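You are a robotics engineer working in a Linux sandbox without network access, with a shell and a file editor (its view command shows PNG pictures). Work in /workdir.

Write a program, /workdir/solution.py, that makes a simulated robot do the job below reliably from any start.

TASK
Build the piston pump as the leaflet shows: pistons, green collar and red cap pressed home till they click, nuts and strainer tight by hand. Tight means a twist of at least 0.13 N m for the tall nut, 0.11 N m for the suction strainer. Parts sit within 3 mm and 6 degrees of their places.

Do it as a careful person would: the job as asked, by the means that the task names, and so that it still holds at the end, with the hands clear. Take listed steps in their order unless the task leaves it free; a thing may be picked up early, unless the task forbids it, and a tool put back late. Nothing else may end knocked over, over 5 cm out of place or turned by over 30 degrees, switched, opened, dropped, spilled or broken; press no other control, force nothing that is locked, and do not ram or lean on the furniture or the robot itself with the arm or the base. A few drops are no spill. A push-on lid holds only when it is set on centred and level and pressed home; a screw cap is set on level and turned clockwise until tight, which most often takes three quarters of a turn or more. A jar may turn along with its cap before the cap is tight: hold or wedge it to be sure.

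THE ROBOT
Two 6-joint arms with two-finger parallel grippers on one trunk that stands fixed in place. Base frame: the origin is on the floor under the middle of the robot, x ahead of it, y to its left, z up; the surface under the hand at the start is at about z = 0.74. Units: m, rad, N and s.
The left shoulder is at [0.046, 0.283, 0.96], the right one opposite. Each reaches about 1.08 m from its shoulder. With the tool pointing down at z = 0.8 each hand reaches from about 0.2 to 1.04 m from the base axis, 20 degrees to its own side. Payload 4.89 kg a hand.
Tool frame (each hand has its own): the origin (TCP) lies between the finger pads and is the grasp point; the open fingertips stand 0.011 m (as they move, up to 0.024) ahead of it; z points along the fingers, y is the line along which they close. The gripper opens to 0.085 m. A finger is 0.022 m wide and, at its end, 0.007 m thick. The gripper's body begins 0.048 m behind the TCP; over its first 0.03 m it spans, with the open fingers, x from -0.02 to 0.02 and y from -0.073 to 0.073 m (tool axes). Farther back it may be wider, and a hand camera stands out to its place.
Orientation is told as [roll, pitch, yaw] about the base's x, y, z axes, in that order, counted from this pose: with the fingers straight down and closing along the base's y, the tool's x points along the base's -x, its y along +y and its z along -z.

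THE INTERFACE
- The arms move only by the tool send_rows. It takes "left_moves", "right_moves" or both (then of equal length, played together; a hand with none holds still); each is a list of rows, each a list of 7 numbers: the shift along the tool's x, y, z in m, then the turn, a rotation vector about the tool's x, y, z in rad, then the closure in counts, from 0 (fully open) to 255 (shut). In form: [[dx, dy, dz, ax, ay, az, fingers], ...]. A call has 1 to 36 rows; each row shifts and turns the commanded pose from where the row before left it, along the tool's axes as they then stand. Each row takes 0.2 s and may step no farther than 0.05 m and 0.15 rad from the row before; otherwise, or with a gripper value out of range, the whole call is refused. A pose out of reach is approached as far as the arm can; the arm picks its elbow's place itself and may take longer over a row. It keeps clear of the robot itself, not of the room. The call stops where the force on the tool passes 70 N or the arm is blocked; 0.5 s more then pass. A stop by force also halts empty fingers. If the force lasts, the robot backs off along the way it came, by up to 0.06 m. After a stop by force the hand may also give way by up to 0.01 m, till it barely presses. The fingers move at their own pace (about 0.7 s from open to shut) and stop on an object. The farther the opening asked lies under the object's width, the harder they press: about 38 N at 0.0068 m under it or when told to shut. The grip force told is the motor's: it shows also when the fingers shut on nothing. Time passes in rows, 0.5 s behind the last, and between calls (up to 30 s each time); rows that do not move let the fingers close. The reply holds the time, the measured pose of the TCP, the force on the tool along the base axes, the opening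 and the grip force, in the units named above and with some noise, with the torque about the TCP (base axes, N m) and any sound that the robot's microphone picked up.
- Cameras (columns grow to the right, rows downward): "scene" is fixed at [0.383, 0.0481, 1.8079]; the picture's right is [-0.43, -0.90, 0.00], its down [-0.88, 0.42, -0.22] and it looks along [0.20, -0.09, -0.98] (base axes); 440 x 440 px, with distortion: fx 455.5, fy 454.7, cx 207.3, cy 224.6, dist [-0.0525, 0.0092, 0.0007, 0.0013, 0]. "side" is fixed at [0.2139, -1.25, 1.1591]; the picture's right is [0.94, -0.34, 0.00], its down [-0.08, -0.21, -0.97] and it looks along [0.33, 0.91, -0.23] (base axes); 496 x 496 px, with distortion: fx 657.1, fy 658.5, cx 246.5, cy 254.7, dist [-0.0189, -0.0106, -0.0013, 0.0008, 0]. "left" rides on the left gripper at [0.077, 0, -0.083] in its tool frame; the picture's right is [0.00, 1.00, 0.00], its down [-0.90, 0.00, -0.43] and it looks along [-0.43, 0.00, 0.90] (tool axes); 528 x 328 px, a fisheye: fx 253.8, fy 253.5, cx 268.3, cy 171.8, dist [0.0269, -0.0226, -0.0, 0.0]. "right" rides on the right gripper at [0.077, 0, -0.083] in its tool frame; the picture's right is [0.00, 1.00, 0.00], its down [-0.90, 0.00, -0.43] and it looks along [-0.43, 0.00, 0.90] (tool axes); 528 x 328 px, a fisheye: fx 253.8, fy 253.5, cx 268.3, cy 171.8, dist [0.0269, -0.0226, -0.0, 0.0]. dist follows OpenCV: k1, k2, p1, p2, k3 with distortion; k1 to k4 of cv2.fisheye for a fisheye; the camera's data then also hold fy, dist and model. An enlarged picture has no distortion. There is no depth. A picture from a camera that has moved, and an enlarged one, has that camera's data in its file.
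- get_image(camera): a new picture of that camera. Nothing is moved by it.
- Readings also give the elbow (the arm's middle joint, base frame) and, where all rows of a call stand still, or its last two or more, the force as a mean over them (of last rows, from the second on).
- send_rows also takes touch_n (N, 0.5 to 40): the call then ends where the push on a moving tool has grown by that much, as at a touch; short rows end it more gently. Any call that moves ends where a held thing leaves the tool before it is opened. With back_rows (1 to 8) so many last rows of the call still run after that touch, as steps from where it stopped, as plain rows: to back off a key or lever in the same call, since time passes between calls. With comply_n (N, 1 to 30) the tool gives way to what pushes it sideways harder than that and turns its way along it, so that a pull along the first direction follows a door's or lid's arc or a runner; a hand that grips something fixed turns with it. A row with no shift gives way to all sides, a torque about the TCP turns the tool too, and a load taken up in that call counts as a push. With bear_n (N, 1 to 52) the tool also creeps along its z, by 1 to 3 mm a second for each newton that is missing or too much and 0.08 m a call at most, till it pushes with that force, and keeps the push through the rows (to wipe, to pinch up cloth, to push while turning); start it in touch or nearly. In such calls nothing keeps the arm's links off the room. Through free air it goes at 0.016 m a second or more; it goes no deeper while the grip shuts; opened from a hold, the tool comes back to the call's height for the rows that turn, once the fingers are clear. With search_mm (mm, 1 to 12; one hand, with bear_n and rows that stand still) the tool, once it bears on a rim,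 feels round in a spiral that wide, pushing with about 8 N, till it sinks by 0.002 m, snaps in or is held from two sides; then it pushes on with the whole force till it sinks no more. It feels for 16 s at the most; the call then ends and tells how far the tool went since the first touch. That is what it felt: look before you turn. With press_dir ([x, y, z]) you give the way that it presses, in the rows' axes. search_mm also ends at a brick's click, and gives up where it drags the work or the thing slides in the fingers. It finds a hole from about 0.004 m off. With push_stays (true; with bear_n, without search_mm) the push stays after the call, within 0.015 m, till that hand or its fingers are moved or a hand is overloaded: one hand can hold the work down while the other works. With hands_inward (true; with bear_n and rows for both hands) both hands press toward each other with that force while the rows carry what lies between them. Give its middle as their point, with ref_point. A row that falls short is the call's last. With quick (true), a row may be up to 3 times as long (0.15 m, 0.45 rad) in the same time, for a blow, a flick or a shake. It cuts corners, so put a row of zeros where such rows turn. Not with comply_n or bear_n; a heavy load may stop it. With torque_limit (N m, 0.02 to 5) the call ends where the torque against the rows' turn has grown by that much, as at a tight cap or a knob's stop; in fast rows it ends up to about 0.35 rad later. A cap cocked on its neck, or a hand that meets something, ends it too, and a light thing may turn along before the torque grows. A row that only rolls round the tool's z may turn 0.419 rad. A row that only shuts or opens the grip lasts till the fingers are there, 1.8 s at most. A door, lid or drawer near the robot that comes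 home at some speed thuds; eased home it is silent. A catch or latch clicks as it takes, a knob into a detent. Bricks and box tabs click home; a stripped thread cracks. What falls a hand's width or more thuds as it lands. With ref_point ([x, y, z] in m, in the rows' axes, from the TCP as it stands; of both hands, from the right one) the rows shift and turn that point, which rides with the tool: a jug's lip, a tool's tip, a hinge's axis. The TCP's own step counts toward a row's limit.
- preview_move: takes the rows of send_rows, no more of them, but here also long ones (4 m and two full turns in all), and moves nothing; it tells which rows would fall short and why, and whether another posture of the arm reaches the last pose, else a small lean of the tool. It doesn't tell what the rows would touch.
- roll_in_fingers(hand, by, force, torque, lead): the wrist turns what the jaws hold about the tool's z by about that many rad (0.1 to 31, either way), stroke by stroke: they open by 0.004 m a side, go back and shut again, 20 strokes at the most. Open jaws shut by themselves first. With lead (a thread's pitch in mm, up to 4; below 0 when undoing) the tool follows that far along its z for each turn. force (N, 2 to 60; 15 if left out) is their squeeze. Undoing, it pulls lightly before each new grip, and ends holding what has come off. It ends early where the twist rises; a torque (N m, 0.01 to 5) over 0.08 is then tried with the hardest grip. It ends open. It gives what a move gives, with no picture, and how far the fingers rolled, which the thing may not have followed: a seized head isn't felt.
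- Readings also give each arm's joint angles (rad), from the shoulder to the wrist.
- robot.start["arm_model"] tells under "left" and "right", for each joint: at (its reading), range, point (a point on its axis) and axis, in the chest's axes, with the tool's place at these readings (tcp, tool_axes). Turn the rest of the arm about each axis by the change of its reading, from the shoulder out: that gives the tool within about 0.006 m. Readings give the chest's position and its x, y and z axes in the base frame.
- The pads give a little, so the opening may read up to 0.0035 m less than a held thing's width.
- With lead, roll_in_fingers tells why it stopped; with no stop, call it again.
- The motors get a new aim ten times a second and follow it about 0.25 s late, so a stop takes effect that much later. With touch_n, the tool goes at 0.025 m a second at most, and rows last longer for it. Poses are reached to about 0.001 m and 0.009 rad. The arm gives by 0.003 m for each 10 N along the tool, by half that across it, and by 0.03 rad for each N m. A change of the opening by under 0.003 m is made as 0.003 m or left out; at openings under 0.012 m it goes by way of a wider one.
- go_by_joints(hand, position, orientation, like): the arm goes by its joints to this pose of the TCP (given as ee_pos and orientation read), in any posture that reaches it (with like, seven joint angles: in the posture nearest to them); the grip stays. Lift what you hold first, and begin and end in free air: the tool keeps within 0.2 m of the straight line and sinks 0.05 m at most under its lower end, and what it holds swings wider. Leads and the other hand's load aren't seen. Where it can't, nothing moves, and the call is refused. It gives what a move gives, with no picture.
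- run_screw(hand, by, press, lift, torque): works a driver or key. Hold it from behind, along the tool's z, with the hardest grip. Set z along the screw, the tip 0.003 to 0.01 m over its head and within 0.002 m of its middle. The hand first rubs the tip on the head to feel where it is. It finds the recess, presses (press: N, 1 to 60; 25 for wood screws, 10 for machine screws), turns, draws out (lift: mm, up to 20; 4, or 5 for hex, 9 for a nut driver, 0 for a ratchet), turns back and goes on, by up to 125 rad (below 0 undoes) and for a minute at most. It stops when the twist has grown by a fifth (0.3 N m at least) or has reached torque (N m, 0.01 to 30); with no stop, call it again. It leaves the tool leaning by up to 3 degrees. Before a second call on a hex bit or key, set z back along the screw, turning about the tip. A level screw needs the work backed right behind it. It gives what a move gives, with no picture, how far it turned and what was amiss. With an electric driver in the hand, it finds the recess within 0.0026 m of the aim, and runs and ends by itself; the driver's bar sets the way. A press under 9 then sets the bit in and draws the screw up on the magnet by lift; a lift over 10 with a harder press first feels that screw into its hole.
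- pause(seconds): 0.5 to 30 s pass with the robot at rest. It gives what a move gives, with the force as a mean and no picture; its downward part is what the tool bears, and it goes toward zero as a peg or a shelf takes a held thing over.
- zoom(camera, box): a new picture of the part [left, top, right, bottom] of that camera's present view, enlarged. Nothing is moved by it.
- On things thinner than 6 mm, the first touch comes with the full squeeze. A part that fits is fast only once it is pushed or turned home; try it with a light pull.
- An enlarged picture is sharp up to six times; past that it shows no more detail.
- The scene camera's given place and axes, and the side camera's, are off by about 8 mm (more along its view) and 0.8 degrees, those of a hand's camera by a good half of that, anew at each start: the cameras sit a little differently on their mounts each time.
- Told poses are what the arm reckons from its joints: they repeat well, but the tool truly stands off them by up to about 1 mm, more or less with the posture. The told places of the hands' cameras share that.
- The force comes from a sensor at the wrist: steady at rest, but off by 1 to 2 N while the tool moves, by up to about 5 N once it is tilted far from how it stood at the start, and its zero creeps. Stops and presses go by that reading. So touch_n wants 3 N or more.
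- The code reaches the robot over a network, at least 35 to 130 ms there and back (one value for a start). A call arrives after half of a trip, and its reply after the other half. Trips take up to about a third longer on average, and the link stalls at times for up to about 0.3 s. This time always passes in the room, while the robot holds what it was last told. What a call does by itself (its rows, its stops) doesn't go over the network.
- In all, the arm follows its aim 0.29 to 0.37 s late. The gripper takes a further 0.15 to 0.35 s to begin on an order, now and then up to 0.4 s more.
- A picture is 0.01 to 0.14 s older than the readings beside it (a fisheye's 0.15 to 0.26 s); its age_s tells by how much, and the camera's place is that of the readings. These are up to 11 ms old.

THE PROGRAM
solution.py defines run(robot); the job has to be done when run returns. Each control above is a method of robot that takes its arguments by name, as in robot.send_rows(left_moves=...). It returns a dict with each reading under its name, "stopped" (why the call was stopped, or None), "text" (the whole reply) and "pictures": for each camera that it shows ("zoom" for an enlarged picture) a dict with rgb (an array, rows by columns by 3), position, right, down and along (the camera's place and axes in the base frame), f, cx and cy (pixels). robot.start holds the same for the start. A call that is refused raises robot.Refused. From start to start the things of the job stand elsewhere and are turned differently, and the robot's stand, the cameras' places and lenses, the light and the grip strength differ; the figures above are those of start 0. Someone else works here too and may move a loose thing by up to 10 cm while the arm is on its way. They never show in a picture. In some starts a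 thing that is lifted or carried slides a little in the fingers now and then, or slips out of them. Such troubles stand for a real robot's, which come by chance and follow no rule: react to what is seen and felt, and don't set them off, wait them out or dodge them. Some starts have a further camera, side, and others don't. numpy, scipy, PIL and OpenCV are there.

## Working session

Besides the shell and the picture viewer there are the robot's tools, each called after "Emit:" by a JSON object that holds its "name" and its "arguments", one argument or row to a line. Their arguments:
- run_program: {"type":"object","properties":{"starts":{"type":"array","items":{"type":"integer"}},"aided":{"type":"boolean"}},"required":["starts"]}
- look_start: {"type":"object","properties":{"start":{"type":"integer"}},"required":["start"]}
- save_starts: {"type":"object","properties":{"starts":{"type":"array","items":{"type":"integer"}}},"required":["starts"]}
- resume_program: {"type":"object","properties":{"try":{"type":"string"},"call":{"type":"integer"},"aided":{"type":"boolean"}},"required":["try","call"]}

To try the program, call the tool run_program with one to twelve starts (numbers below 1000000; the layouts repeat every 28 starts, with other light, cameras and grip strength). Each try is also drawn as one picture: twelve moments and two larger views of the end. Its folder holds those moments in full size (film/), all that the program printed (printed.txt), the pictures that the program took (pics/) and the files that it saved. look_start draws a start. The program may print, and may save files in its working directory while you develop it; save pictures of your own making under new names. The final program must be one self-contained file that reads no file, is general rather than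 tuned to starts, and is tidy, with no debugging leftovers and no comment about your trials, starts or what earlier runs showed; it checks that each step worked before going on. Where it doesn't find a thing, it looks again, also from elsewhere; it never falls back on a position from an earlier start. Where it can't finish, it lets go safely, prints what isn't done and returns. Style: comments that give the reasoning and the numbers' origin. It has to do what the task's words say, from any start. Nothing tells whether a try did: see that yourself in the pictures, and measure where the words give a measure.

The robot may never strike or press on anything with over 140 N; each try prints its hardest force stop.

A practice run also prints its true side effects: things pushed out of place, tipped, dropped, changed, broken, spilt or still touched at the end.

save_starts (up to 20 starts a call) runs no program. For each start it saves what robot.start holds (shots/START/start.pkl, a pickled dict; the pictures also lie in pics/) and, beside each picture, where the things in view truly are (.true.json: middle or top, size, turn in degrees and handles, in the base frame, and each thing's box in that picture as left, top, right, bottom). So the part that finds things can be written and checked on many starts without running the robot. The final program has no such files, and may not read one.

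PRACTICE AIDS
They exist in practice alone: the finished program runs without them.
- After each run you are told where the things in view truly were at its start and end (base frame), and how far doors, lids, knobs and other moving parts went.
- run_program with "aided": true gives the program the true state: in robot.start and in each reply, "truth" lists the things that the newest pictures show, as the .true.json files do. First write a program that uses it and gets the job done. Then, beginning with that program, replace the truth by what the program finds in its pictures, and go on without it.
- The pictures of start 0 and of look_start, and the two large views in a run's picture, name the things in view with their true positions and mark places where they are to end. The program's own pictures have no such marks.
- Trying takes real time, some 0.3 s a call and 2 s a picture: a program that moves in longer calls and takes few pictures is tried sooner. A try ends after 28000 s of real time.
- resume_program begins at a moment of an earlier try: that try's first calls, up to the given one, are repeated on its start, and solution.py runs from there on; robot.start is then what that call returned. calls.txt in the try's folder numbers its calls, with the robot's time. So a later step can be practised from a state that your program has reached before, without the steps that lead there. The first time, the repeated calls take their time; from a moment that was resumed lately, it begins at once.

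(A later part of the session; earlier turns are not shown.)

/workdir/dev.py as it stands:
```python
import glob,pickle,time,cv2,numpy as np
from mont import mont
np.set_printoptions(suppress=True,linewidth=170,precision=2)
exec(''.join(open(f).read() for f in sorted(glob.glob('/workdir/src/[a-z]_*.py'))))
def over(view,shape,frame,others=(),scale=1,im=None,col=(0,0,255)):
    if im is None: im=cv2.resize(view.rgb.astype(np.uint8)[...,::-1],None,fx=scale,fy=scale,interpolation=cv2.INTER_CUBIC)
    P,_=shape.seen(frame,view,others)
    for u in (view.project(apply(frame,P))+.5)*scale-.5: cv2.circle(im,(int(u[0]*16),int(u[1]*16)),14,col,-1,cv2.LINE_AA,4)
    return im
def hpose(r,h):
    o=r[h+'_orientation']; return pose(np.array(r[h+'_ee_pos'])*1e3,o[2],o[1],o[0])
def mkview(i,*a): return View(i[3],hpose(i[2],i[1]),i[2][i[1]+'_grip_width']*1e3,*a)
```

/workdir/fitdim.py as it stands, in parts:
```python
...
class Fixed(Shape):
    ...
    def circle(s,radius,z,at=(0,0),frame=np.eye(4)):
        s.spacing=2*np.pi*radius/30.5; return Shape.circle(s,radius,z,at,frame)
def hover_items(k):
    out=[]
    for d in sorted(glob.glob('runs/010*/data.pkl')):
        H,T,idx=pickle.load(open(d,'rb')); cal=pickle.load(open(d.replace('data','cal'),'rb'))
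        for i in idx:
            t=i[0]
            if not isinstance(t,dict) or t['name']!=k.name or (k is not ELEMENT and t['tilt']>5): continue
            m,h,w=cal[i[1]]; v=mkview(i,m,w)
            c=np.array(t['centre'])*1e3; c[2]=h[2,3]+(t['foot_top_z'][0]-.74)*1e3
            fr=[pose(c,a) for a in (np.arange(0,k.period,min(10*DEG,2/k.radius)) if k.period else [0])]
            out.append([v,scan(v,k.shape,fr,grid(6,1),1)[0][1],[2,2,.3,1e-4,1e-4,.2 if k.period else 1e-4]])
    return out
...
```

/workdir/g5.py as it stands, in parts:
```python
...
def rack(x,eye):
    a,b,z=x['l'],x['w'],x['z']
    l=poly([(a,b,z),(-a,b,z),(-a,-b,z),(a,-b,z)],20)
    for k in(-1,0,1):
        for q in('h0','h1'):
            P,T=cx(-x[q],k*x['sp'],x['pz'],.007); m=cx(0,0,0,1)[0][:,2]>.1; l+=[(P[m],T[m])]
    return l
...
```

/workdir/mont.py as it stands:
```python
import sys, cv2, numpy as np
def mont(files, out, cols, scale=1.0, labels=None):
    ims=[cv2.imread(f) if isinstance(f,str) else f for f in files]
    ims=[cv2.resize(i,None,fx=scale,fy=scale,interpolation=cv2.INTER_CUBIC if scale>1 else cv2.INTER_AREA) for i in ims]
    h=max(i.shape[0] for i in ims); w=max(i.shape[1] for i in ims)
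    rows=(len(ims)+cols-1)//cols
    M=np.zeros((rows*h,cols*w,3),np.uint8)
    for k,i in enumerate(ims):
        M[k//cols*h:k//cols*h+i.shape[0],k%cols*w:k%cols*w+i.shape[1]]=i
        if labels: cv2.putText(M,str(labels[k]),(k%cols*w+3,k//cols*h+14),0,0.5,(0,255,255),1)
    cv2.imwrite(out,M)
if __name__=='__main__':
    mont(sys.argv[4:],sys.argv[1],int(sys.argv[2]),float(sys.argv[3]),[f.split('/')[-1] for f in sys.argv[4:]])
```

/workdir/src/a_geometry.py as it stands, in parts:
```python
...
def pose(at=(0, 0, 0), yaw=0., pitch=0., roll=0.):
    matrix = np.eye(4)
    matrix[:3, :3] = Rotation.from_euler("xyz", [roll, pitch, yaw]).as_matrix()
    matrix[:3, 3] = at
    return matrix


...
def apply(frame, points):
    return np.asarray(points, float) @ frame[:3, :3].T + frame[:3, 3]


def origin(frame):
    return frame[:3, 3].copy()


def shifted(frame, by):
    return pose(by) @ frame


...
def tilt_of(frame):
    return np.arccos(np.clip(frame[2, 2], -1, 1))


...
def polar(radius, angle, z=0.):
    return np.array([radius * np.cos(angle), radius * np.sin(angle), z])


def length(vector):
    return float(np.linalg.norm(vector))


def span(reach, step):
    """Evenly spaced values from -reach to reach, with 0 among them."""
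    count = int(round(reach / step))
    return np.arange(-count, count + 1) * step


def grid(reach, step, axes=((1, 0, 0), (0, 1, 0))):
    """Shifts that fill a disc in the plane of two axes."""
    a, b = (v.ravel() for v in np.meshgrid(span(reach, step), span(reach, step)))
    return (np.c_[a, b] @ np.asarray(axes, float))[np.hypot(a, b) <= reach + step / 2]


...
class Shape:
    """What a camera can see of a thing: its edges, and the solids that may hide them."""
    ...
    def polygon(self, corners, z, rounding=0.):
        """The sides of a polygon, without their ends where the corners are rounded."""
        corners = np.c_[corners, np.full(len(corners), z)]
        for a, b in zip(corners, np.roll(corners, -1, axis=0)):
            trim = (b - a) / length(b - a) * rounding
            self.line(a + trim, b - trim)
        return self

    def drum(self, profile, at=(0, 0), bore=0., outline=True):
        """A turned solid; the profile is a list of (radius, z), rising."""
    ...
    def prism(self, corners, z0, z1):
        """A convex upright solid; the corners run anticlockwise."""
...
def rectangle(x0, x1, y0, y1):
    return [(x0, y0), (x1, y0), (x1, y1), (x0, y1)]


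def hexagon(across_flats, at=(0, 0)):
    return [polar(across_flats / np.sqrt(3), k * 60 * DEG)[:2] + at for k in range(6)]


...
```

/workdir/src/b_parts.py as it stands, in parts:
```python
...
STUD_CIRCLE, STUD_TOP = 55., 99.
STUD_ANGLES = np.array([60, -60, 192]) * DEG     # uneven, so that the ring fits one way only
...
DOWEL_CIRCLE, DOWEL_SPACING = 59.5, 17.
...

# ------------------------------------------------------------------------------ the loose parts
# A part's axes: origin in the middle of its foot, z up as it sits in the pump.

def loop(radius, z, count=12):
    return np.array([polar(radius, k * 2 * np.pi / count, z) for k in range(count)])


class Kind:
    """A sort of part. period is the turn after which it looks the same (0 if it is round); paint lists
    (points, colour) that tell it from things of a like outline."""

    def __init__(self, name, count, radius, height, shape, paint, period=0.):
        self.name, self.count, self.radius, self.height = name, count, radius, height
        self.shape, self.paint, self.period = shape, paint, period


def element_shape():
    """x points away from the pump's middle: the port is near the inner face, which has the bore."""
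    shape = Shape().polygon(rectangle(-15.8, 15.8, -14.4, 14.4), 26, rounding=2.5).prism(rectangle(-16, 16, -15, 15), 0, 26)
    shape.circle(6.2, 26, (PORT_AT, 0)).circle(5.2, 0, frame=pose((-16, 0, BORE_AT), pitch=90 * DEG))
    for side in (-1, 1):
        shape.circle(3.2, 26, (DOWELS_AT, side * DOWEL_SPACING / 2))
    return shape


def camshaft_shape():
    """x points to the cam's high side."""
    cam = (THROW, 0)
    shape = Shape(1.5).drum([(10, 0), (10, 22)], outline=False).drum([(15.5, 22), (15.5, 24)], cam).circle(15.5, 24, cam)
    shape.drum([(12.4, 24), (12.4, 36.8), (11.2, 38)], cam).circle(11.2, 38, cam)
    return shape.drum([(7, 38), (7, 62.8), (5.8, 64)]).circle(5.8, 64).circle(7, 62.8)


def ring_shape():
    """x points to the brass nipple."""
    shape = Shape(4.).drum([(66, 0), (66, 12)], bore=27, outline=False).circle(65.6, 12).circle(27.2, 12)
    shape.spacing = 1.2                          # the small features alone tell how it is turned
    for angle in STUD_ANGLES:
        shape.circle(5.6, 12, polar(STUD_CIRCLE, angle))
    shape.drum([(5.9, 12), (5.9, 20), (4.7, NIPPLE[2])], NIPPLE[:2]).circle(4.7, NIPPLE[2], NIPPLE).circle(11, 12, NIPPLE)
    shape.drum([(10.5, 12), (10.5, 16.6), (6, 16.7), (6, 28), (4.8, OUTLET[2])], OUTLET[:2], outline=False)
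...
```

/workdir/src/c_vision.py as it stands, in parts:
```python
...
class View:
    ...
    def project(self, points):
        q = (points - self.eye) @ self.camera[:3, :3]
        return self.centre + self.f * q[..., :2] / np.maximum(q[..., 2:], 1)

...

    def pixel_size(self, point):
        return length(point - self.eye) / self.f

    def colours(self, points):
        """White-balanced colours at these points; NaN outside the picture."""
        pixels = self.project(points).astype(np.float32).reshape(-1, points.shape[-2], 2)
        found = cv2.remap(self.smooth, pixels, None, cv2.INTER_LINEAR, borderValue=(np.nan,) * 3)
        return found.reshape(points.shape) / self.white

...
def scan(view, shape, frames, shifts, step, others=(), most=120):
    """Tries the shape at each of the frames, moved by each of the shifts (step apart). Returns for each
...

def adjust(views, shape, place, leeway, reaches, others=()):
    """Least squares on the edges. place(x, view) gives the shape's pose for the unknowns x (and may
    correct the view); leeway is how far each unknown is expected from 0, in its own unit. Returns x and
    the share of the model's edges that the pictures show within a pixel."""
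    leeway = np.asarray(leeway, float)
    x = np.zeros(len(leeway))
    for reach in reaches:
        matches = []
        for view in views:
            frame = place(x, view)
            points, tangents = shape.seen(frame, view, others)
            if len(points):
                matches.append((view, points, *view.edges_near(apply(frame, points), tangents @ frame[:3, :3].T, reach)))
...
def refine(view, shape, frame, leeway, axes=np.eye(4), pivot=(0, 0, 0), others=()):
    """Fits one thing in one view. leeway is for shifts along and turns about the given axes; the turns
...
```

View /workdir/v/a.png

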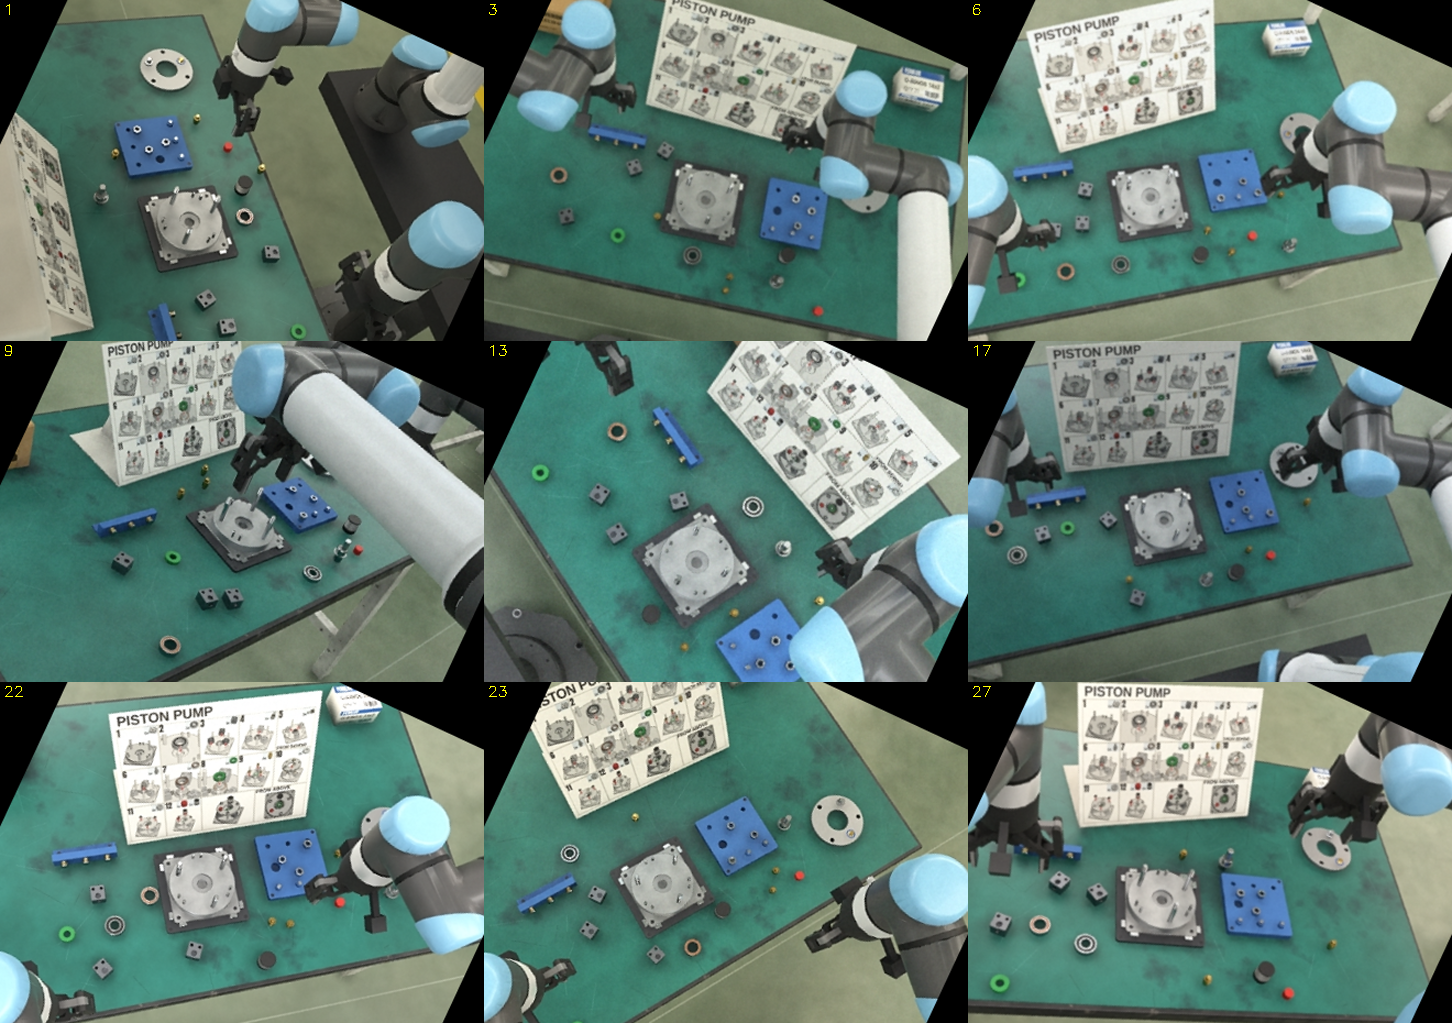

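```bash
cd /workdir && python3 - <<'E'
import re
s=open('src/b_parts.py').read()
i=s.index('# ------------------------------------------------------------------------------ the loose parts')
s=s[:i]+'''# ------------------------------------------------------------------------------ the loose parts
# A part's axes: origin in the middle of its foot, z up as it sits in the pump.

def loop(radius, z, count=12):
    return np.array([polar(radius, k * 2 * np.pi / count, z) for k in range(count)])


class Kind:
    """A sort of part. period is the turn after which it looks the same (0 if it is round); paint lists
    the (points, colour) that tell it from things of a like outline; askew lists the (pose, period) in
    which it may rest if it does not stand upright."""

    def __init__(self, name, count, radius, height, shape, paint, period=0., askew=()):
        self.name, self.count, self.radius, self.height = name, count, radius, height
        self.shape, self.paint, self.period = shape, paint, period
        self.rests = [(np.eye(4), period), *askew]
        self.middle = np.array([0, 0, height / 2])


def element_shape():
    """x points away from the pump's middle: the port is near the inner face, which has the bore."""
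    shape = Shape().prism(rectangle(-15.9, 15.9, -15, 15), 0, 25.2).prism(rectangle(-15.1, 15.1, -14.2, 14.2), 0, 26)
    shape.polygon(rectangle(-15.9, 15.9, -15, 15), 25.2, rounding=2.5)
    shape.polygon(rectangle(-15.1, 15.1, -14.2, 14.2), 26, rounding=2.5)
    shape.spacing = 1.
    shape.circle(6.2, 26, PORT).circle(5.2, 0, frame=pose(BORE, pitch=90 * DEG))
    for side in (-1, 1):
        shape.circle(3.6, 26, (DOWELS_AT, side * DOWEL_SPACING / 2)).circle(3.25, 25.6, (DOWELS_AT, side * DOWEL_SPACING / 2))
    return shape


def camshaft_shape():
    """x points to the cam's high side."""
    cam = (THROW, 0)
    shape = Shape(1.5).drum([(10, 0), (10, 22)], outline=False).drum([(15.5, 22), (15.5, 24)], cam).circle(15.5, 24, cam)
    shape.drum([(12.4, 24), (12.4, 36.8), (11.2, 38)], cam).circle(11.2, 38, cam).circle(12.4, 36.8, cam)
    return shape.drum([(7, 38), (7, 62.8), (5.8, 64)]).circle(5.8, 64).circle(7, 62.8)


def ring_shape():
    """x points to the brass nipple."""
    shape = Shape(4.).drum([(66, 0), (66, 12)], bore=27, outline=False).circle(65.6, 12).circle(27.2, 12)
    shape.spacing = 1.2                          # the small features alone tell how it is turned
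    for angle in STUD_ANGLES:
        shape.circle(5.6, 12, polar(STUD_CIRCLE, angle))
    shape.drum([(5.9, 12), (5.9, 20), (4.7, NIPPLE[2])], NIPPLE[:2]).circle(4.7, NIPPLE[2], NIPPLE).circle(11, 12, NIPPLE)
    shape.drum([(10.5, 12), (10.5, 16.6), (6, 16.7), (6, 28), (4.8, OUTLET[2])], OUTLET[:2], outline=False)
    return shape.circle(4.8, OUTLET[2], OUTLET)


def nut_shape():
    shape = Shape(1.).prism(hexagon(16.9), 0, 10.7).drum([(8.5, 0), (8.5, 10.7), (7.65, 12)], bore=5.5, outline=False)
    return shape.polygon(hexagon(15.3), 12, 1).polygon(hexagon(16.9), 10.7, 1).circle(5.8, 12).circle(5.35, 11)


def piston_shape():
    """z runs from the head's face to the tip of the stem."""
    shape = Shape(0.8).drum([(7, 0), (7, 2.7), (6.3, 2.8), (6.3, 12), (4, 12.1), (4, 26)], outline=False)
    shape.circle(7, 0).circle(7, 2.7).circle(4, 25.3)
    shape.walls.append((np.zeros(2), 4, 14, 24.5))
    return shape


def bearing_shape(radius, height, edges):
    shape = Shape().drum([(radius, 0), (radius, height - 0.7), (edges[0], height)], bore=edges[-1], outline=False)
    for edge in edges:
        shape.circle(edge, height)
    return shape


PORT, BORE, DOWELS_AT = np.array([-6.9, 0, 26]), np.array([-15.9, 0, 14]), 8.6      # on an element
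THROW = 2.                                       # the cam's middle lies this far off the shaft's
NIPPLE, OUTLET = np.array([47, 0, 21.1]), np.array([-27.8, 38.1, 29.1])      # their tops, on the ring
TRAY_TOP, PEG_SHOULDER, RACK_TOP = 16., 24., 27.7

MAIN_BEARING = Kind("main bearing", 1, 21, 12, bearing_shape(21, 12, (20.2, 17.9, 12.3, 10)),
                    [(loop(15, 12), "dark"), (loop(19.1, 12), "grey")])
CAM_BEARING = Kind("cam bearing", 1, 19, 14, bearing_shape(19, 14, (18.5, 17.1, 13.8, 12.5)), [(loop(15.4, 14), "orange")])
ELEMENT = Kind("pump element", 3, 21, 26, element_shape(), [(loop(11.5, 26)[[0, 3, 4, 8, 9]], "grey")], 2 * np.pi)
CAMSHAFT = Kind("camshaft", 1, 17.5, 64, camshaft_shape(), [(loop(3, 64), "grey")], 2 * np.pi)
COLLAR = Kind("green collar", 1, 17, 8,
              Shape().drum([(16.5, 0), (16.5, 8)], bore=7.2, outline=False).circle(16.5, 8).circle(16.5, 0).circle(8.2, 8),
              [(loop(12, 8), "green")])
TUBE = Kind("transfer tube", 3, 7.5, 30,
            Shape(1.).drum([(5, 0), (5, 8), (7.5, 8.01), (7.5, 22), (5, 22.01), (5, 29), (4, 30)])
            .circle(7.5, 22).circle(7.5, 8).circle(5, 29).circle(4, 30).circle(5, 1), [(loop(2, 30, 6), "brass")],
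            askew=[(pose((0, 0, 7.5), pitch=90 * DEG), np.pi)])
RING = Kind("collector ring", 1, 66, 29, ring_shape(), [(loop(32, 12), "grey")], 2 * np.pi)
NUT = Kind("tall nut", 3, 10, 12, nut_shape(), [(loop(6.8, 12), "grey")], 60 * DEG,
           askew=[(pose((0, 0, PEG_SHOULDER - TRAY_TOP)), 60 * DEG)]
           + [(pose((0, 0, 5), pitch=35 * DEG) @ pose(yaw=turn), 2 * np.pi) for turn in (0, 30 * DEG)])
CAP = Kind("red cap", 1, 10, 15, Shape(1.5).drum([(10, 0), (10, 14), (9, 15)]).circle(10, 14).circle(10, 0),
           [(loop(5, 15), "red")])
STRAINER = Kind("suction strainer", 1, 17, 37.5,
                Shape().drum([(16.7, 0), (16.7, 33.8), (17, 33.9), (17, 36.8), (16.2, 37.5)])
                .circle(17, 36.8).circle(16.4, 12).circle(16.7, 0), [(loop(10, 37.5), "dark")])
PISTON = Kind("sprung piston", 3, 7, 26, piston_shape(), [])
ON_THE_BENCH = [MAIN_BEARING, ELEMENT, CAMSHAFT, CAM_BEARING, COLLAR, TUBE, RING, NUT, CAP, STRAINER]
'''
open('src/b_parts.py','w').write(s)
E
cat > src/d_finding.py <<'E'

# ------------------------------------------------------------------------------- finding things

# Hues as (log red/green, log green/blue), with the housing's deck taken as white.
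HUES = {"grey": (0, 0), "red": (1.4, 0.05), "orange": (0.55, 0.57), "brass": (0.15, 0.5), "green": (-0.85, 0.6),
        "mat": (-0.45, 0.12), "blue": (-0.45, -0.45)}
COLOURS = np.array([*HUES, "dark"])


def colour_names(colours):
    logs = np.log(np.nan_to_num(colours) + 0.04)
    hues = logs[..., :2] - logs[..., 1:]
    nearest = np.argmin([((hues - hue) ** 2).sum(axis=-1) for hue in HUES.values()], axis=0)
    return COLOURS[np.where((nearest == 0) & (colours[..., 1] < 0.5), -1, nearest)]


class Thing:
    def __init__(self, kind, frame, quality=1.):
        self.kind, self.frame, self.quality = kind, frame, quality

    @property
    def middle(self):
        return apply(self.frame, self.kind.middle)

    def overlaps(self, other):
        return length((self.middle - other.middle)[:2]) < 0.75 * (self.kind.radius + other.kind.radius)


def painted(view, kind, frame):
    """The share of the part's telling points that have their colour."""
    if tilt_of(frame) > 60 * DEG:                # lying, it shows its side instead of its top
        side = apply(frame, kind.middle) + UP * kind.radius + span(4, 1)[:, None] * frame[:3, 2]
        return float(np.mean(colour_names(view.colours(side)) == kind.paint[-1][1]))
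    return min(float(np.mean(colour_names(view.colours(apply(frame, points))) == colour)) for points, colour in kind.paint)


def locate(view, kind, spot, reach, others=()):
    """The best match for a part that rests within reach of a spot on a level surface, or None."""
    step = max(1., 1.5 * view.pixel_size(spot), kind.radius / 30)
    shifts, found = grid(reach, step), []
    for rest, period in kind.rests:
        rest = shifted(rest, -apply(rest, kind.middle) * [1, 1, 0])
        turns = np.arange(0, period, np.clip(2.5 * step / kind.radius, 6 * DEG, 20 * DEG)) if period else [0]
        leeway = [2, 2, 0.3, 0, 0, 0.2 * (period > 0)]
        if 0 < tilt_of(rest) < 60 * DEG:         # it leans on something, at no set angle
            leeway = [2, 2, 1, 0.15, 0.15, 0.3]
        for score, frame in scan(view, kind.shape, [pose(spot, turn) @ rest for turn in turns], shifts, step, others)[:3]:
            if score > 0.25 and painted(view, kind, frame) > 0.3:
                share, frame = refine(view, kind.shape, frame, leeway, pivot=kind.middle, others=others)
                if painted(view, kind, frame) > 0.5:
                    found.append(Thing(kind, frame, (share + agreement(view, kind.shape, frame, others)) / 2))
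    return max(found, key=lambda thing: thing.quality, default=None)


def things_in(view, housing, kinds):
    """The loose parts in a picture, and points on the tops of the blue tray and rack."""
    names = colour_names(view.smooth / view.white)
    blue, bench = names == "blue", housing[2, 3]
    mask = (~blue & (names != "mat")).astype(np.uint8)
    plate = apply(housing, np.c_[rectangle(-92, 92, -92, 92), np.full(4, 4)])
    cv2.fillConvexPoly(mask, view.project(plate).round().astype(np.int32), 0)
    mask = cv2.morphologyEx(cv2.morphologyEx(mask, cv2.MORPH_OPEN, np.ones((2, 2))), cv2.MORPH_CLOSE, np.ones((3, 3)))
    count, labels, stats, _ = cv2.connectedComponentsWithStats(mask)
    found = []
    for label in range(1, count):
        left, top, width, height, area = stats[label]
        centre = np.array([left + (width - 1) / 2, top + (height - 1) / 2])
        scale = view.pixel_size(view.on_level(centre, bench))
        size = max(width, height) * scale / 2
        if area * scale ** 2 < 40 or size > 110:                  # a speck; the leaflet or the floor
            continue
        blob = labels == label
        around = cv2.dilate(blob.astype(np.uint8), np.ones((9, 9))).astype(bool) & ~blob
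        level = bench + TRAY_TOP * (blue[around].mean() > 0.6)
        for kind in kinds:
            amount = np.sum(names[blob] == kind.paint[0][1]) * scale ** 2
            if size > 0.6 * kind.radius and amount > 0.3 * kind.radius ** 2:
                spot = view.on_level(centre, level + 0.6 * kind.height) - UP * 0.6 * kind.height
                found.append(locate(view, kind, spot, max(size - kind.radius, 0) + 7))
    rows, columns = np.nonzero(cv2.erode(blue.astype(np.uint8), np.ones((3, 3)))[::4, ::4])
    return [thing for thing in found if thing], view.on_level(4. * np.c_[columns, rows], bench + TRAY_TOP)


def distinct(things):
    """Of things that claim the same place, the one that fits best."""
    kept = []
    for thing in sorted(things, key=lambda thing: -thing.quality):
        if not any(thing.overlaps(other) for other in kept):
            kept.append(thing)
    return kept
E
python3 - <<'E'
s=open('/workdir/src/c_vision.py').read()
s=s.replace('''    def pixel_size(self''','''    def on_level(self, pixels, z):
        """The points at height z that these pixels show."""
        rays = np.append((pixels - self.centre) / self.f, np.ones_like(pixels[..., :1]), axis=-1) @ self.camera[:3, :3].T
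        return self.eye + rays * (z - self.eye[2]) / rays[..., 2:]

    def pixel_size(self''')
s=s.replace('''def adjust(views''','''def agreement(view, shape, frame, others=()):
    """The score of scan for this one pose."""
    results = scan(view, shape, [frame], np.zeros((1, 3)), 1.5 * view.pixel_size(origin(frame)), others)
    return results[0][0] if results else 0.


def adjust(views''')
s=s.replace("leeway = np.asarray(leeway, float)","leeway = np.maximum(leeway, 1e-5)")
open('/workdir/src/c_vision.py','w').write(s)
E
cat > t4.py <<'E'
from dev import *
import sys
ims=[]
for d in sorted(glob.glob('runs/010*/data.pkl')):
    H,T,idx=pickle.load(open(d,'rb')); cal=pickle.load(open(d.replace('data','cal'),'rb')); al=[]; t0=time.time()
    for i in idx:
        if i[0]!='survey': continue
        m,h,w=cal[i[1]]; v=mkview(i,m,w)
        th,bl=things_in(v,h,ON_THE_BENCH); al+=th
        im=v.rgb.astype(np.uint8)[...,::-1].copy()
        for t in distinct(th):
            over(v,t.kind.shape,t.frame,im=im); u=v.project(t.middle); cv2.putText(im,f'{t.kind.name[-7:]} {t.quality:.2f}',(int(u[0])-40,int(u[1])-22),0,.55,(0,255,255),1)
        if d[14:16]==sys.argv[1]: ims.append(im)
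    print(d,round(time.time()-t0,1))
    for t in distinct(al):
        e=min([length((np.array(q['centre'])*1e3-t.middle)[:2]) for q in T.get(t.kind.name,[])],default=-1)
        print('  ',t.kind.name,round(t.quality,2),'err',round(e,1),'tilt',round(tilt_of(t.frame)/DEG),'z',round(t.middle[2]-h[2,3]),'| rivals',[(o.kind.name[-6:],round(o.quality,2)) for o in al if o.overlaps(t) and o is not t])
mont(ims,'v/a.png',4,.75)
E
python3 t4.py 12
```

```text
runs/010_start11/data.pkl 30.8
   cam bearing 0.98 err 1.4 tilt 0 z 7 | rivals [('lement', 0.56), ('mshaft', 0.68), ('ll nut', 0.49), ('lement', 0.46), ('mshaft', 0.65), ('lement', 0.45), ('earing', 0.96)]
   main bearing 0.97 err 1.5 tilt 0 z 8 | rivals [('earing', 0.97), ('lement', 0.44)]
   red cap 0.96 err -1 tilt 0 z 9 | rivals [('ed cap', 0.95), ('ed cap', 0.96)]
   collector ring 0.95 err 2.2 tilt 0 z 16 | rivals [('lement', 0.32), ('ll nut', 0.58), ('lement', 0.47), ('lement', 0.23), ('mshaft', 0.42), ('ll nut', 0.55), ('lement', 0.34), ('mshaft', 0.45), ('r tube', 0.78), ('ll nut', 0.68)]
   tall nut 0.89 err 1.6 tilt 0 z 24 | rivals [('ll nut', 0.89), ('ll nut', 0.82)]
   tall nut 0.89 err 3.1 tilt 0 z 24 | rivals [('ll nut', 0.79), ('ll nut', 0.83), ('ll nut', 0.85), ('mshaft', 0.31)]
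   pump element 0.88 err 1.7 tilt 0 z 13 | rivals [('lement', 0.86), ('mshaft', 0.27), ('ll nut', 0.5), ('mshaft', 0.31), ('ll nut', 0.51), ('lement', 0.81), ('ll nut', 0.53), ('lement', 0.86), ('mshaft', 0.28), ('ll nut', 0.52)]
   tall nut 0.88 err 1.5 tilt 0 z 24 | rivals [('ll nut', 0.83), ('ll nut', 0.87), ('ll nut', 0.85)]
   suction strainer 0.87 err -1 tilt 0 z 20 | rivals [('rainer', 0.85), ('lement', 0.4), ('mshaft', 0.41), ('ll nut', 0.55)]
   pump element 0.87 err 1.4 tilt 0 z 13 | rivals [('lement', 0.86), ('mshaft', 0.31), ('ll nut', 0.57), ('mshaft', 0.28), ('ll nut', 0.57)]
   pump element 0.86 err 1.1 tilt 0 z 13 | rivals [('lement', 0.83), ('ll nut', 0.56), ('lement', 0.83), ('mshaft', 0.27), ('ll nut', 0.48), ('mshaft', 0.32), ('ll nut', 0.55), ('lement', 0.83), ('mshaft', 0.31), ('ll nut', 0.51)]
   camshaft 0.82 err 2.1 tilt 0 z 34 | rivals [('lement', 0.39), ('ll nut', 0.53), ('lement', 0.35), ('mshaft', 0.74), ('ll nut', 0.41)]
   transfer tube 0.79 err 1.5 tilt 0 z 17 | rivals [('r tube', 0.75)]
   transfer tube 0.75 err 1.8 tilt 0 z 17 | rivals []
   green collar 0.75 err -1 tilt 0 z 4 | rivals [('collar', 0.72), ('collar', 0.67), ('collar', 0.72)]
   tall nut 0.61 err 119.6 tilt 35 z 12 | rivals [('lement', 0.47)]
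   tall nut 0.58 err 327.7 tilt 36 z 10 | rivals []
   tall nut 0.48 err 167.4 tilt 0 z 16 | rivals [('lement', 0.44)]
   pump element 0.48 err 187.4 tilt 0 z 13 | rivals []
   transfer tube 0.47 err 298.7 tilt 0 z 15 | rivals []
   camshaft 0.46 err 363.7 tilt 0 z 34 | rivals [('lement', 0.32), ('mshaft', 0.42), ('mshaft', 0.45)]
   transfer tube 0.44 err 7.1 tilt 0 z 15 | rivals [('r tube', 0.41)]
   transfer tube 0.37 err 265.3 tilt 0 z 15 | rivals [('r tube', 0.32)]
   transfer tube 0.36 err 244.7 tilt 0 z 15 | rivals [('r tube', 0.29)]
   camshaft 0.32 err 400.5 tilt 0 z 34 | rivals [('lement', 0.44)]
   camshaft 0.29 err 260.6 tilt 0 z 50 | rivals []
runs/010_start12/data.pkl 30.5
   cam bearing 0.96 err 1.4 tilt 0 z 7 | rivals [('lement', 0.45), ('lement', 0.59), ('mshaft', 0.54), ('ll nut', 0.51), ('earing', 0.93), ('lement', 0.56), ('mshaft', 0.58), ('ll nut', 0.59)]
   red cap 0.95 err -1 tilt 0 z 9 | rivals [('ed cap', 0.94)]
   collector ring 0.95 err 3.2 tilt 0 z 16 | rivals [('lement', 0.68), ('lement', 0.56), ('mshaft', 0.53), ('lement', 0.38), ('lement', 0.34), ('mshaft', 0.38), ('r tube', 0.61), ('ll nut', 0.67)]
   main bearing 0.94 err 1.5 tilt 0 z 6 | rivals [('earing', 0.82), ('lement', 0.39), ('mshaft', 0.58)]
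   pump element 0.89 err 2.0 tilt 0 z 13 | rivals [('lement', 0.86), ('mshaft', 0.32), ('ll nut', 0.53), ('mshaft', 0.27), ('ll nut', 0.5), ('lement', 0.85), ('mshaft', 0.28), ('ll nut', 0.54), ('lement', 0.8), ('ll nut', 0.48)]
   tall nut 0.87 err 2.8 tilt 0 z 24 | rivals [('ll nut', 0.82), ('ll nut', 0.87), ('mshaft', 0.4), ('ll nut', 0.82)]
   pump element 0.87 err 1.8 tilt 0 z 13 | rivals [('lement', 0.84), ('mshaft', 0.32), ('ll nut', 0.55), ('ll nut', 0.46)]
   suction strainer 0.87 err -1 tilt 0 z 21 | rivals [('rainer', 0.81), ('lement', 0.33), ('mshaft', 0.48), ('ll nut', 0.38)]
   pump element 0.87 err 2.2 tilt 0 z 13 | rivals [('lement', 0.86), ('mshaft', 0.28), ('ll nut', 0.52), ('lement', 0.7), ('mshaft', 0.35), ('ll nut', 0.47), ('mshaft', 0.28), ('ll nut', 0.34)]
   tall nut 0.86 err 2.4 tilt 0 z 24 | rivals [('ll nut', 0.84), ('ll nut', 0.83), ('ll nut', 0.85)]
   tall nut 0.85 err 3.2 tilt 35 z 28 | rivals [('mshaft', 0.39), ('ll nut', 0.82), ('ll nut', 0.81)]
   transfer tube 0.79 err 2.6 tilt 0 z 17 | rivals [('r tube', 0.75)]
   transfer tube 0.78 err 2.3 tilt 0 z 17 | rivals [('r tube', 0.72), ('r tube', 0.7), ('r tube', 0.77)]
   transfer tube 0.77 err 2.3 tilt 0 z 17 | rivals []
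   camshaft 0.75 err 1.2 tilt 0 z 32 | rivals [('lement', 0.35), ('mshaft', 0.7), ('ll nut', 0.47), ('lement', 0.4), ('mshaft', 0.74), ('ll nut', 0.51), ('lement', 0.3), ('mshaft', 0.69), ('ll nut', 0.48)]
   tall nut 0.68 err 132.7 tilt 35 z 12 | rivals [('lement', 0.56), ('mshaft', 0.53), ('lement', 0.34), ('mshaft', 0.38)]
   green collar 0.68 err -1 tilt 0 z 4 | rivals []
   tall nut 0.67 err 382.7 tilt 34 z 10 | rivals []
   tall nut 0.59 err 378.3 tilt 35 z 12 | rivals []
   tall nut 0.59 err 354.1 tilt 0 z 14 | rivals []
   tall nut 0.55 err 166.7 tilt 35 z 12 | rivals [('lement', 0.35)]
   tall nut 0.5 err 130.7 tilt 35 z 12 | rivals [('lement', 0.68), ('lement', 0.38), ('ll nut', 0.43)]
   pump element 0.46 err 251.4 tilt 0 z 13 | rivals []
   transfer tube 0.39 err 374.6 tilt 0 z 15 | rivals []
   tall nut 0.38 err 385.3 tilt 0 z 14 | rivals []
   transfer tube 0.38 err 338.5 tilt 0 z 15 | rivals [('r tube', 0.36)]
   camshaft 0.35 err 514.4 tilt 0 z 34 | rivals [('lement', 0.68), ('lement', 0.38)]
   transfer tube 0.34 err 301.9 tilt 0 z 15 | rivals [('r tube', 0.33)]
   camshaft 0.3 err 247.5 tilt 0 z 34 | rivals [('lement', 0.35)]
   tall nut 0.21 err 431.2 tilt 0 z 16 | rivals []
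runs/010_start25/data.pkl 25.2
   collector ring 0.93 err 1.3 tilt 0 z 16 | rivals [('lement', 0.28), ('mshaft', 0.4), ('r tube', 0.53), ('r ring', 0.89), ('ll nut', 0.63), ('lement', 0.24), ('r tube', 0.68), ('ll nut', 0.7)]
   red cap 0.93 err -1 tilt 0 z 9 | rivals [('ed cap', 0.92)]
   main bearing 0.91 err 0.9 tilt 0 z 6 | rivals [('earing', 0.87), ('lement', 0.37), ('lement', 0.52), ('mshaft', 0.5), ('ll nut', 0.68), ('lement', 0.43), ('mshaft', 0.47), ('ll nut', 0.58)]
   cam bearing 0.87 err 0.5 tilt 0 z 7 | rivals [('lement', 0.44), ('mshaft', 0.46)]
   pump element 0.86 err 0.4 tilt 0 z 13 | rivals [('lement', 0.72), ('mshaft', 0.25), ('ll nut', 0.56), ('lement', 0.79), ('mshaft', 0.27), ('ll nut', 0.47), ('lement', 0.77), ('mshaft', 0.31), ('ll nut', 0.53), ('mshaft', 0.27), ('ll nut', 0.48)]
   suction strainer 0.85 err -1 tilt 0 z 20 | rivals [('rainer', 0.84)]
   tall nut 0.84 err 1.5 tilt 0 z 24 | rivals [('ll nut', 0.84), ('ll nut', 0.79), ('ll nut', 0.79)]
   tall nut 0.82 err 1.3 tilt 36 z 27 | rivals [('ll nut', 0.65), ('ll nut', 0.79), ('ll nut', 0.8)]
   pump element 0.82 err 0.3 tilt 0 z 13 | rivals [('lement', 0.7), ('mshaft', 0.33), ('ll nut', 0.61), ('lement', 0.74), ('mshaft', 0.27), ('ll nut', 0.57), ('lement', 0.68), ('mshaft', 0.4), ('ll nut', 0.62), ('ll nut', 0.51)]
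   tall nut 0.8 err 3.3 tilt 0 z 24 | rivals [('mshaft', 0.31), ('ll nut', 0.75), ('ll nut', 0.48)]
   pump element 0.79 err 0.0 tilt 0 z 13 | rivals [('lement', 0.78), ('mshaft', 0.29), ('ll nut', 0.47), ('mshaft', 0.32), ('ll nut', 0.54)]
   green collar 0.76 err -1 tilt 0 z 4 | rivals []
   transfer tube 0.74 err 0.5 tilt 0 z 15 | rivals [('r tube', 0.74), ('r tube', 0.72)]
   tall nut 0.73 err 150.5 tilt 0 z 8 | rivals [('r tube', 0.69), ('mshaft', 0.27), ('r tube', 0.67)]
   camshaft 0.72 err 2.1 tilt 0 z 34 | rivals [('lement', 0.38), ('lement', 0.35), ('mshaft', 0.69)]
   transfer tube 0.72 err 2.0 tilt 0 z 17 | rivals [('r tube', 0.7)]
   tall nut 0.66 err 366.5 tilt 0 z 14 | rivals []
   tall nut 0.54 err 286.1 tilt 0 z 8 | rivals []
   tall nut 0.53 err 259.8 tilt 34 z 10 | rivals []
   transfer tube 0.46 err 169.9 tilt 0 z 15 | rivals [('r tube', 0.35)]
   pump element 0.44 err 162.9 tilt 0 z 13 | rivals []
   transfer tube 0.4 err 212.8 tilt 0 z 15 | rivals []
   transfer tube 0.4 err 125.1 tilt 0 z 15 | rivals [('r tube', 0.36)]
runs/010_start27/data.pkl 29.9
   cam bearing 0.98 err 1.9 tilt 0 z 7 | rivals [('earing', 0.88), ('mshaft', 0.66), ('earing', 0.96), ('earing', 0.98)]
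   red cap 0.97 err -1 tilt 0 z 9 | rivals [('ed cap', 0.95)]
   main bearing 0.95 err 0.9 tilt 0 z 6 | rivals [('earing', 0.87), ('earing', 0.89), ('lement', 0.42), ('earing', 0.95), ('mshaft', 0.44)]
   tall nut 0.9 err 2.7 tilt 0 z 23 | rivals [('ll nut', 0.86), ('ll nut', 0.87), ('lement', 0.5), ('mshaft', 0.44), ('ll nut', 0.88)]
   tall nut 0.89 err 4.0 tilt 35 z 27 | rivals [('ll nut', 0.89), ('ll nut', 0.87)]
   tall nut 0.88 err 2.8 tilt 0 z 23 | rivals [('ll nut', 0.86), ('ll nut', 0.83), ('mshaft', 0.32), ('ll nut', 0.86)]
   pump element 0.87 err 1.1 tilt 0 z 13 | rivals [('lement', 0.84), ('mshaft', 0.31), ('ll nut', 0.56), ('lement', 0.86), ('mshaft', 0.25), ('ll nut', 0.55), ('lement', 0.79), ('ll nut', 0.57), ('mshaft', 0.25), ('ll nut', 0.49)]
   pump element 0.87 err 1.1 tilt 0 z 13 | rivals [('lement', 0.85), ('mshaft', 0.27), ('ll nut', 0.53), ('mshaft', 0.3), ('ll nut', 0.56)]
   suction strainer 0.86 err -1 tilt 0 z 20 | rivals [('ll nut', 0.57), ('lement', 0.45), ('mshaft', 0.58), ('ll nut', 0.4)]
   pump element 0.86 err 1.7 tilt 0 z 13 | rivals [('lement', 0.83), ('ll nut', 0.55), ('mshaft', 0.29), ('ll nut', 0.56), ('lement', 0.84), ('mshaft', 0.31), ('ll nut', 0.57), ('lement', 0.86), ('mshaft', 0.26), ('ll nut', 0.51)]
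   transfer tube 0.82 err 2.4 tilt 0 z 16 | rivals [('r tube', 0.72)]
   transfer tube 0.81 err 2.1 tilt 0 z 16 | rivals [('r tube', 0.76)]
   transfer tube 0.8 err 1.7 tilt 0 z 16 | rivals [('r tube', 0.75)]
   camshaft 0.78 err 4.2 tilt 0 z 33 | rivals [('lement', 0.28)]
   green collar 0.76 err -1 tilt 0 z 4 | rivals []
   pump element 0.75 err 173.5 tilt 0 z 13 | rivals [('ll nut', 0.35), ('lement', 0.28)]
   tall nut 0.68 err 267.5 tilt 36 z 11 | rivals [('lement', 0.31), ('mshaft', 0.29), ('r tube', 0.59)]
   tall nut 0.55 err 112.4 tilt 35 z 11 | rivals [('lement', 0.28)]
   tall nut 0.52 err 350.7 tilt 36 z 10 | rivals []
   tall nut 0.44 err 310.6 tilt 0 z 15 | rivals [('lement', 0.38)]
   transfer tube 0.36 err 339.1 tilt 0 z 15 | rivals []
   transfer tube 0.36 err 246.0 tilt 0 z 15 | rivals [('r tube', 0.31)]
   transfer tube 0.36 err 294.7 tilt 0 z 15 | rivals [('r tube', 0.35)]
```

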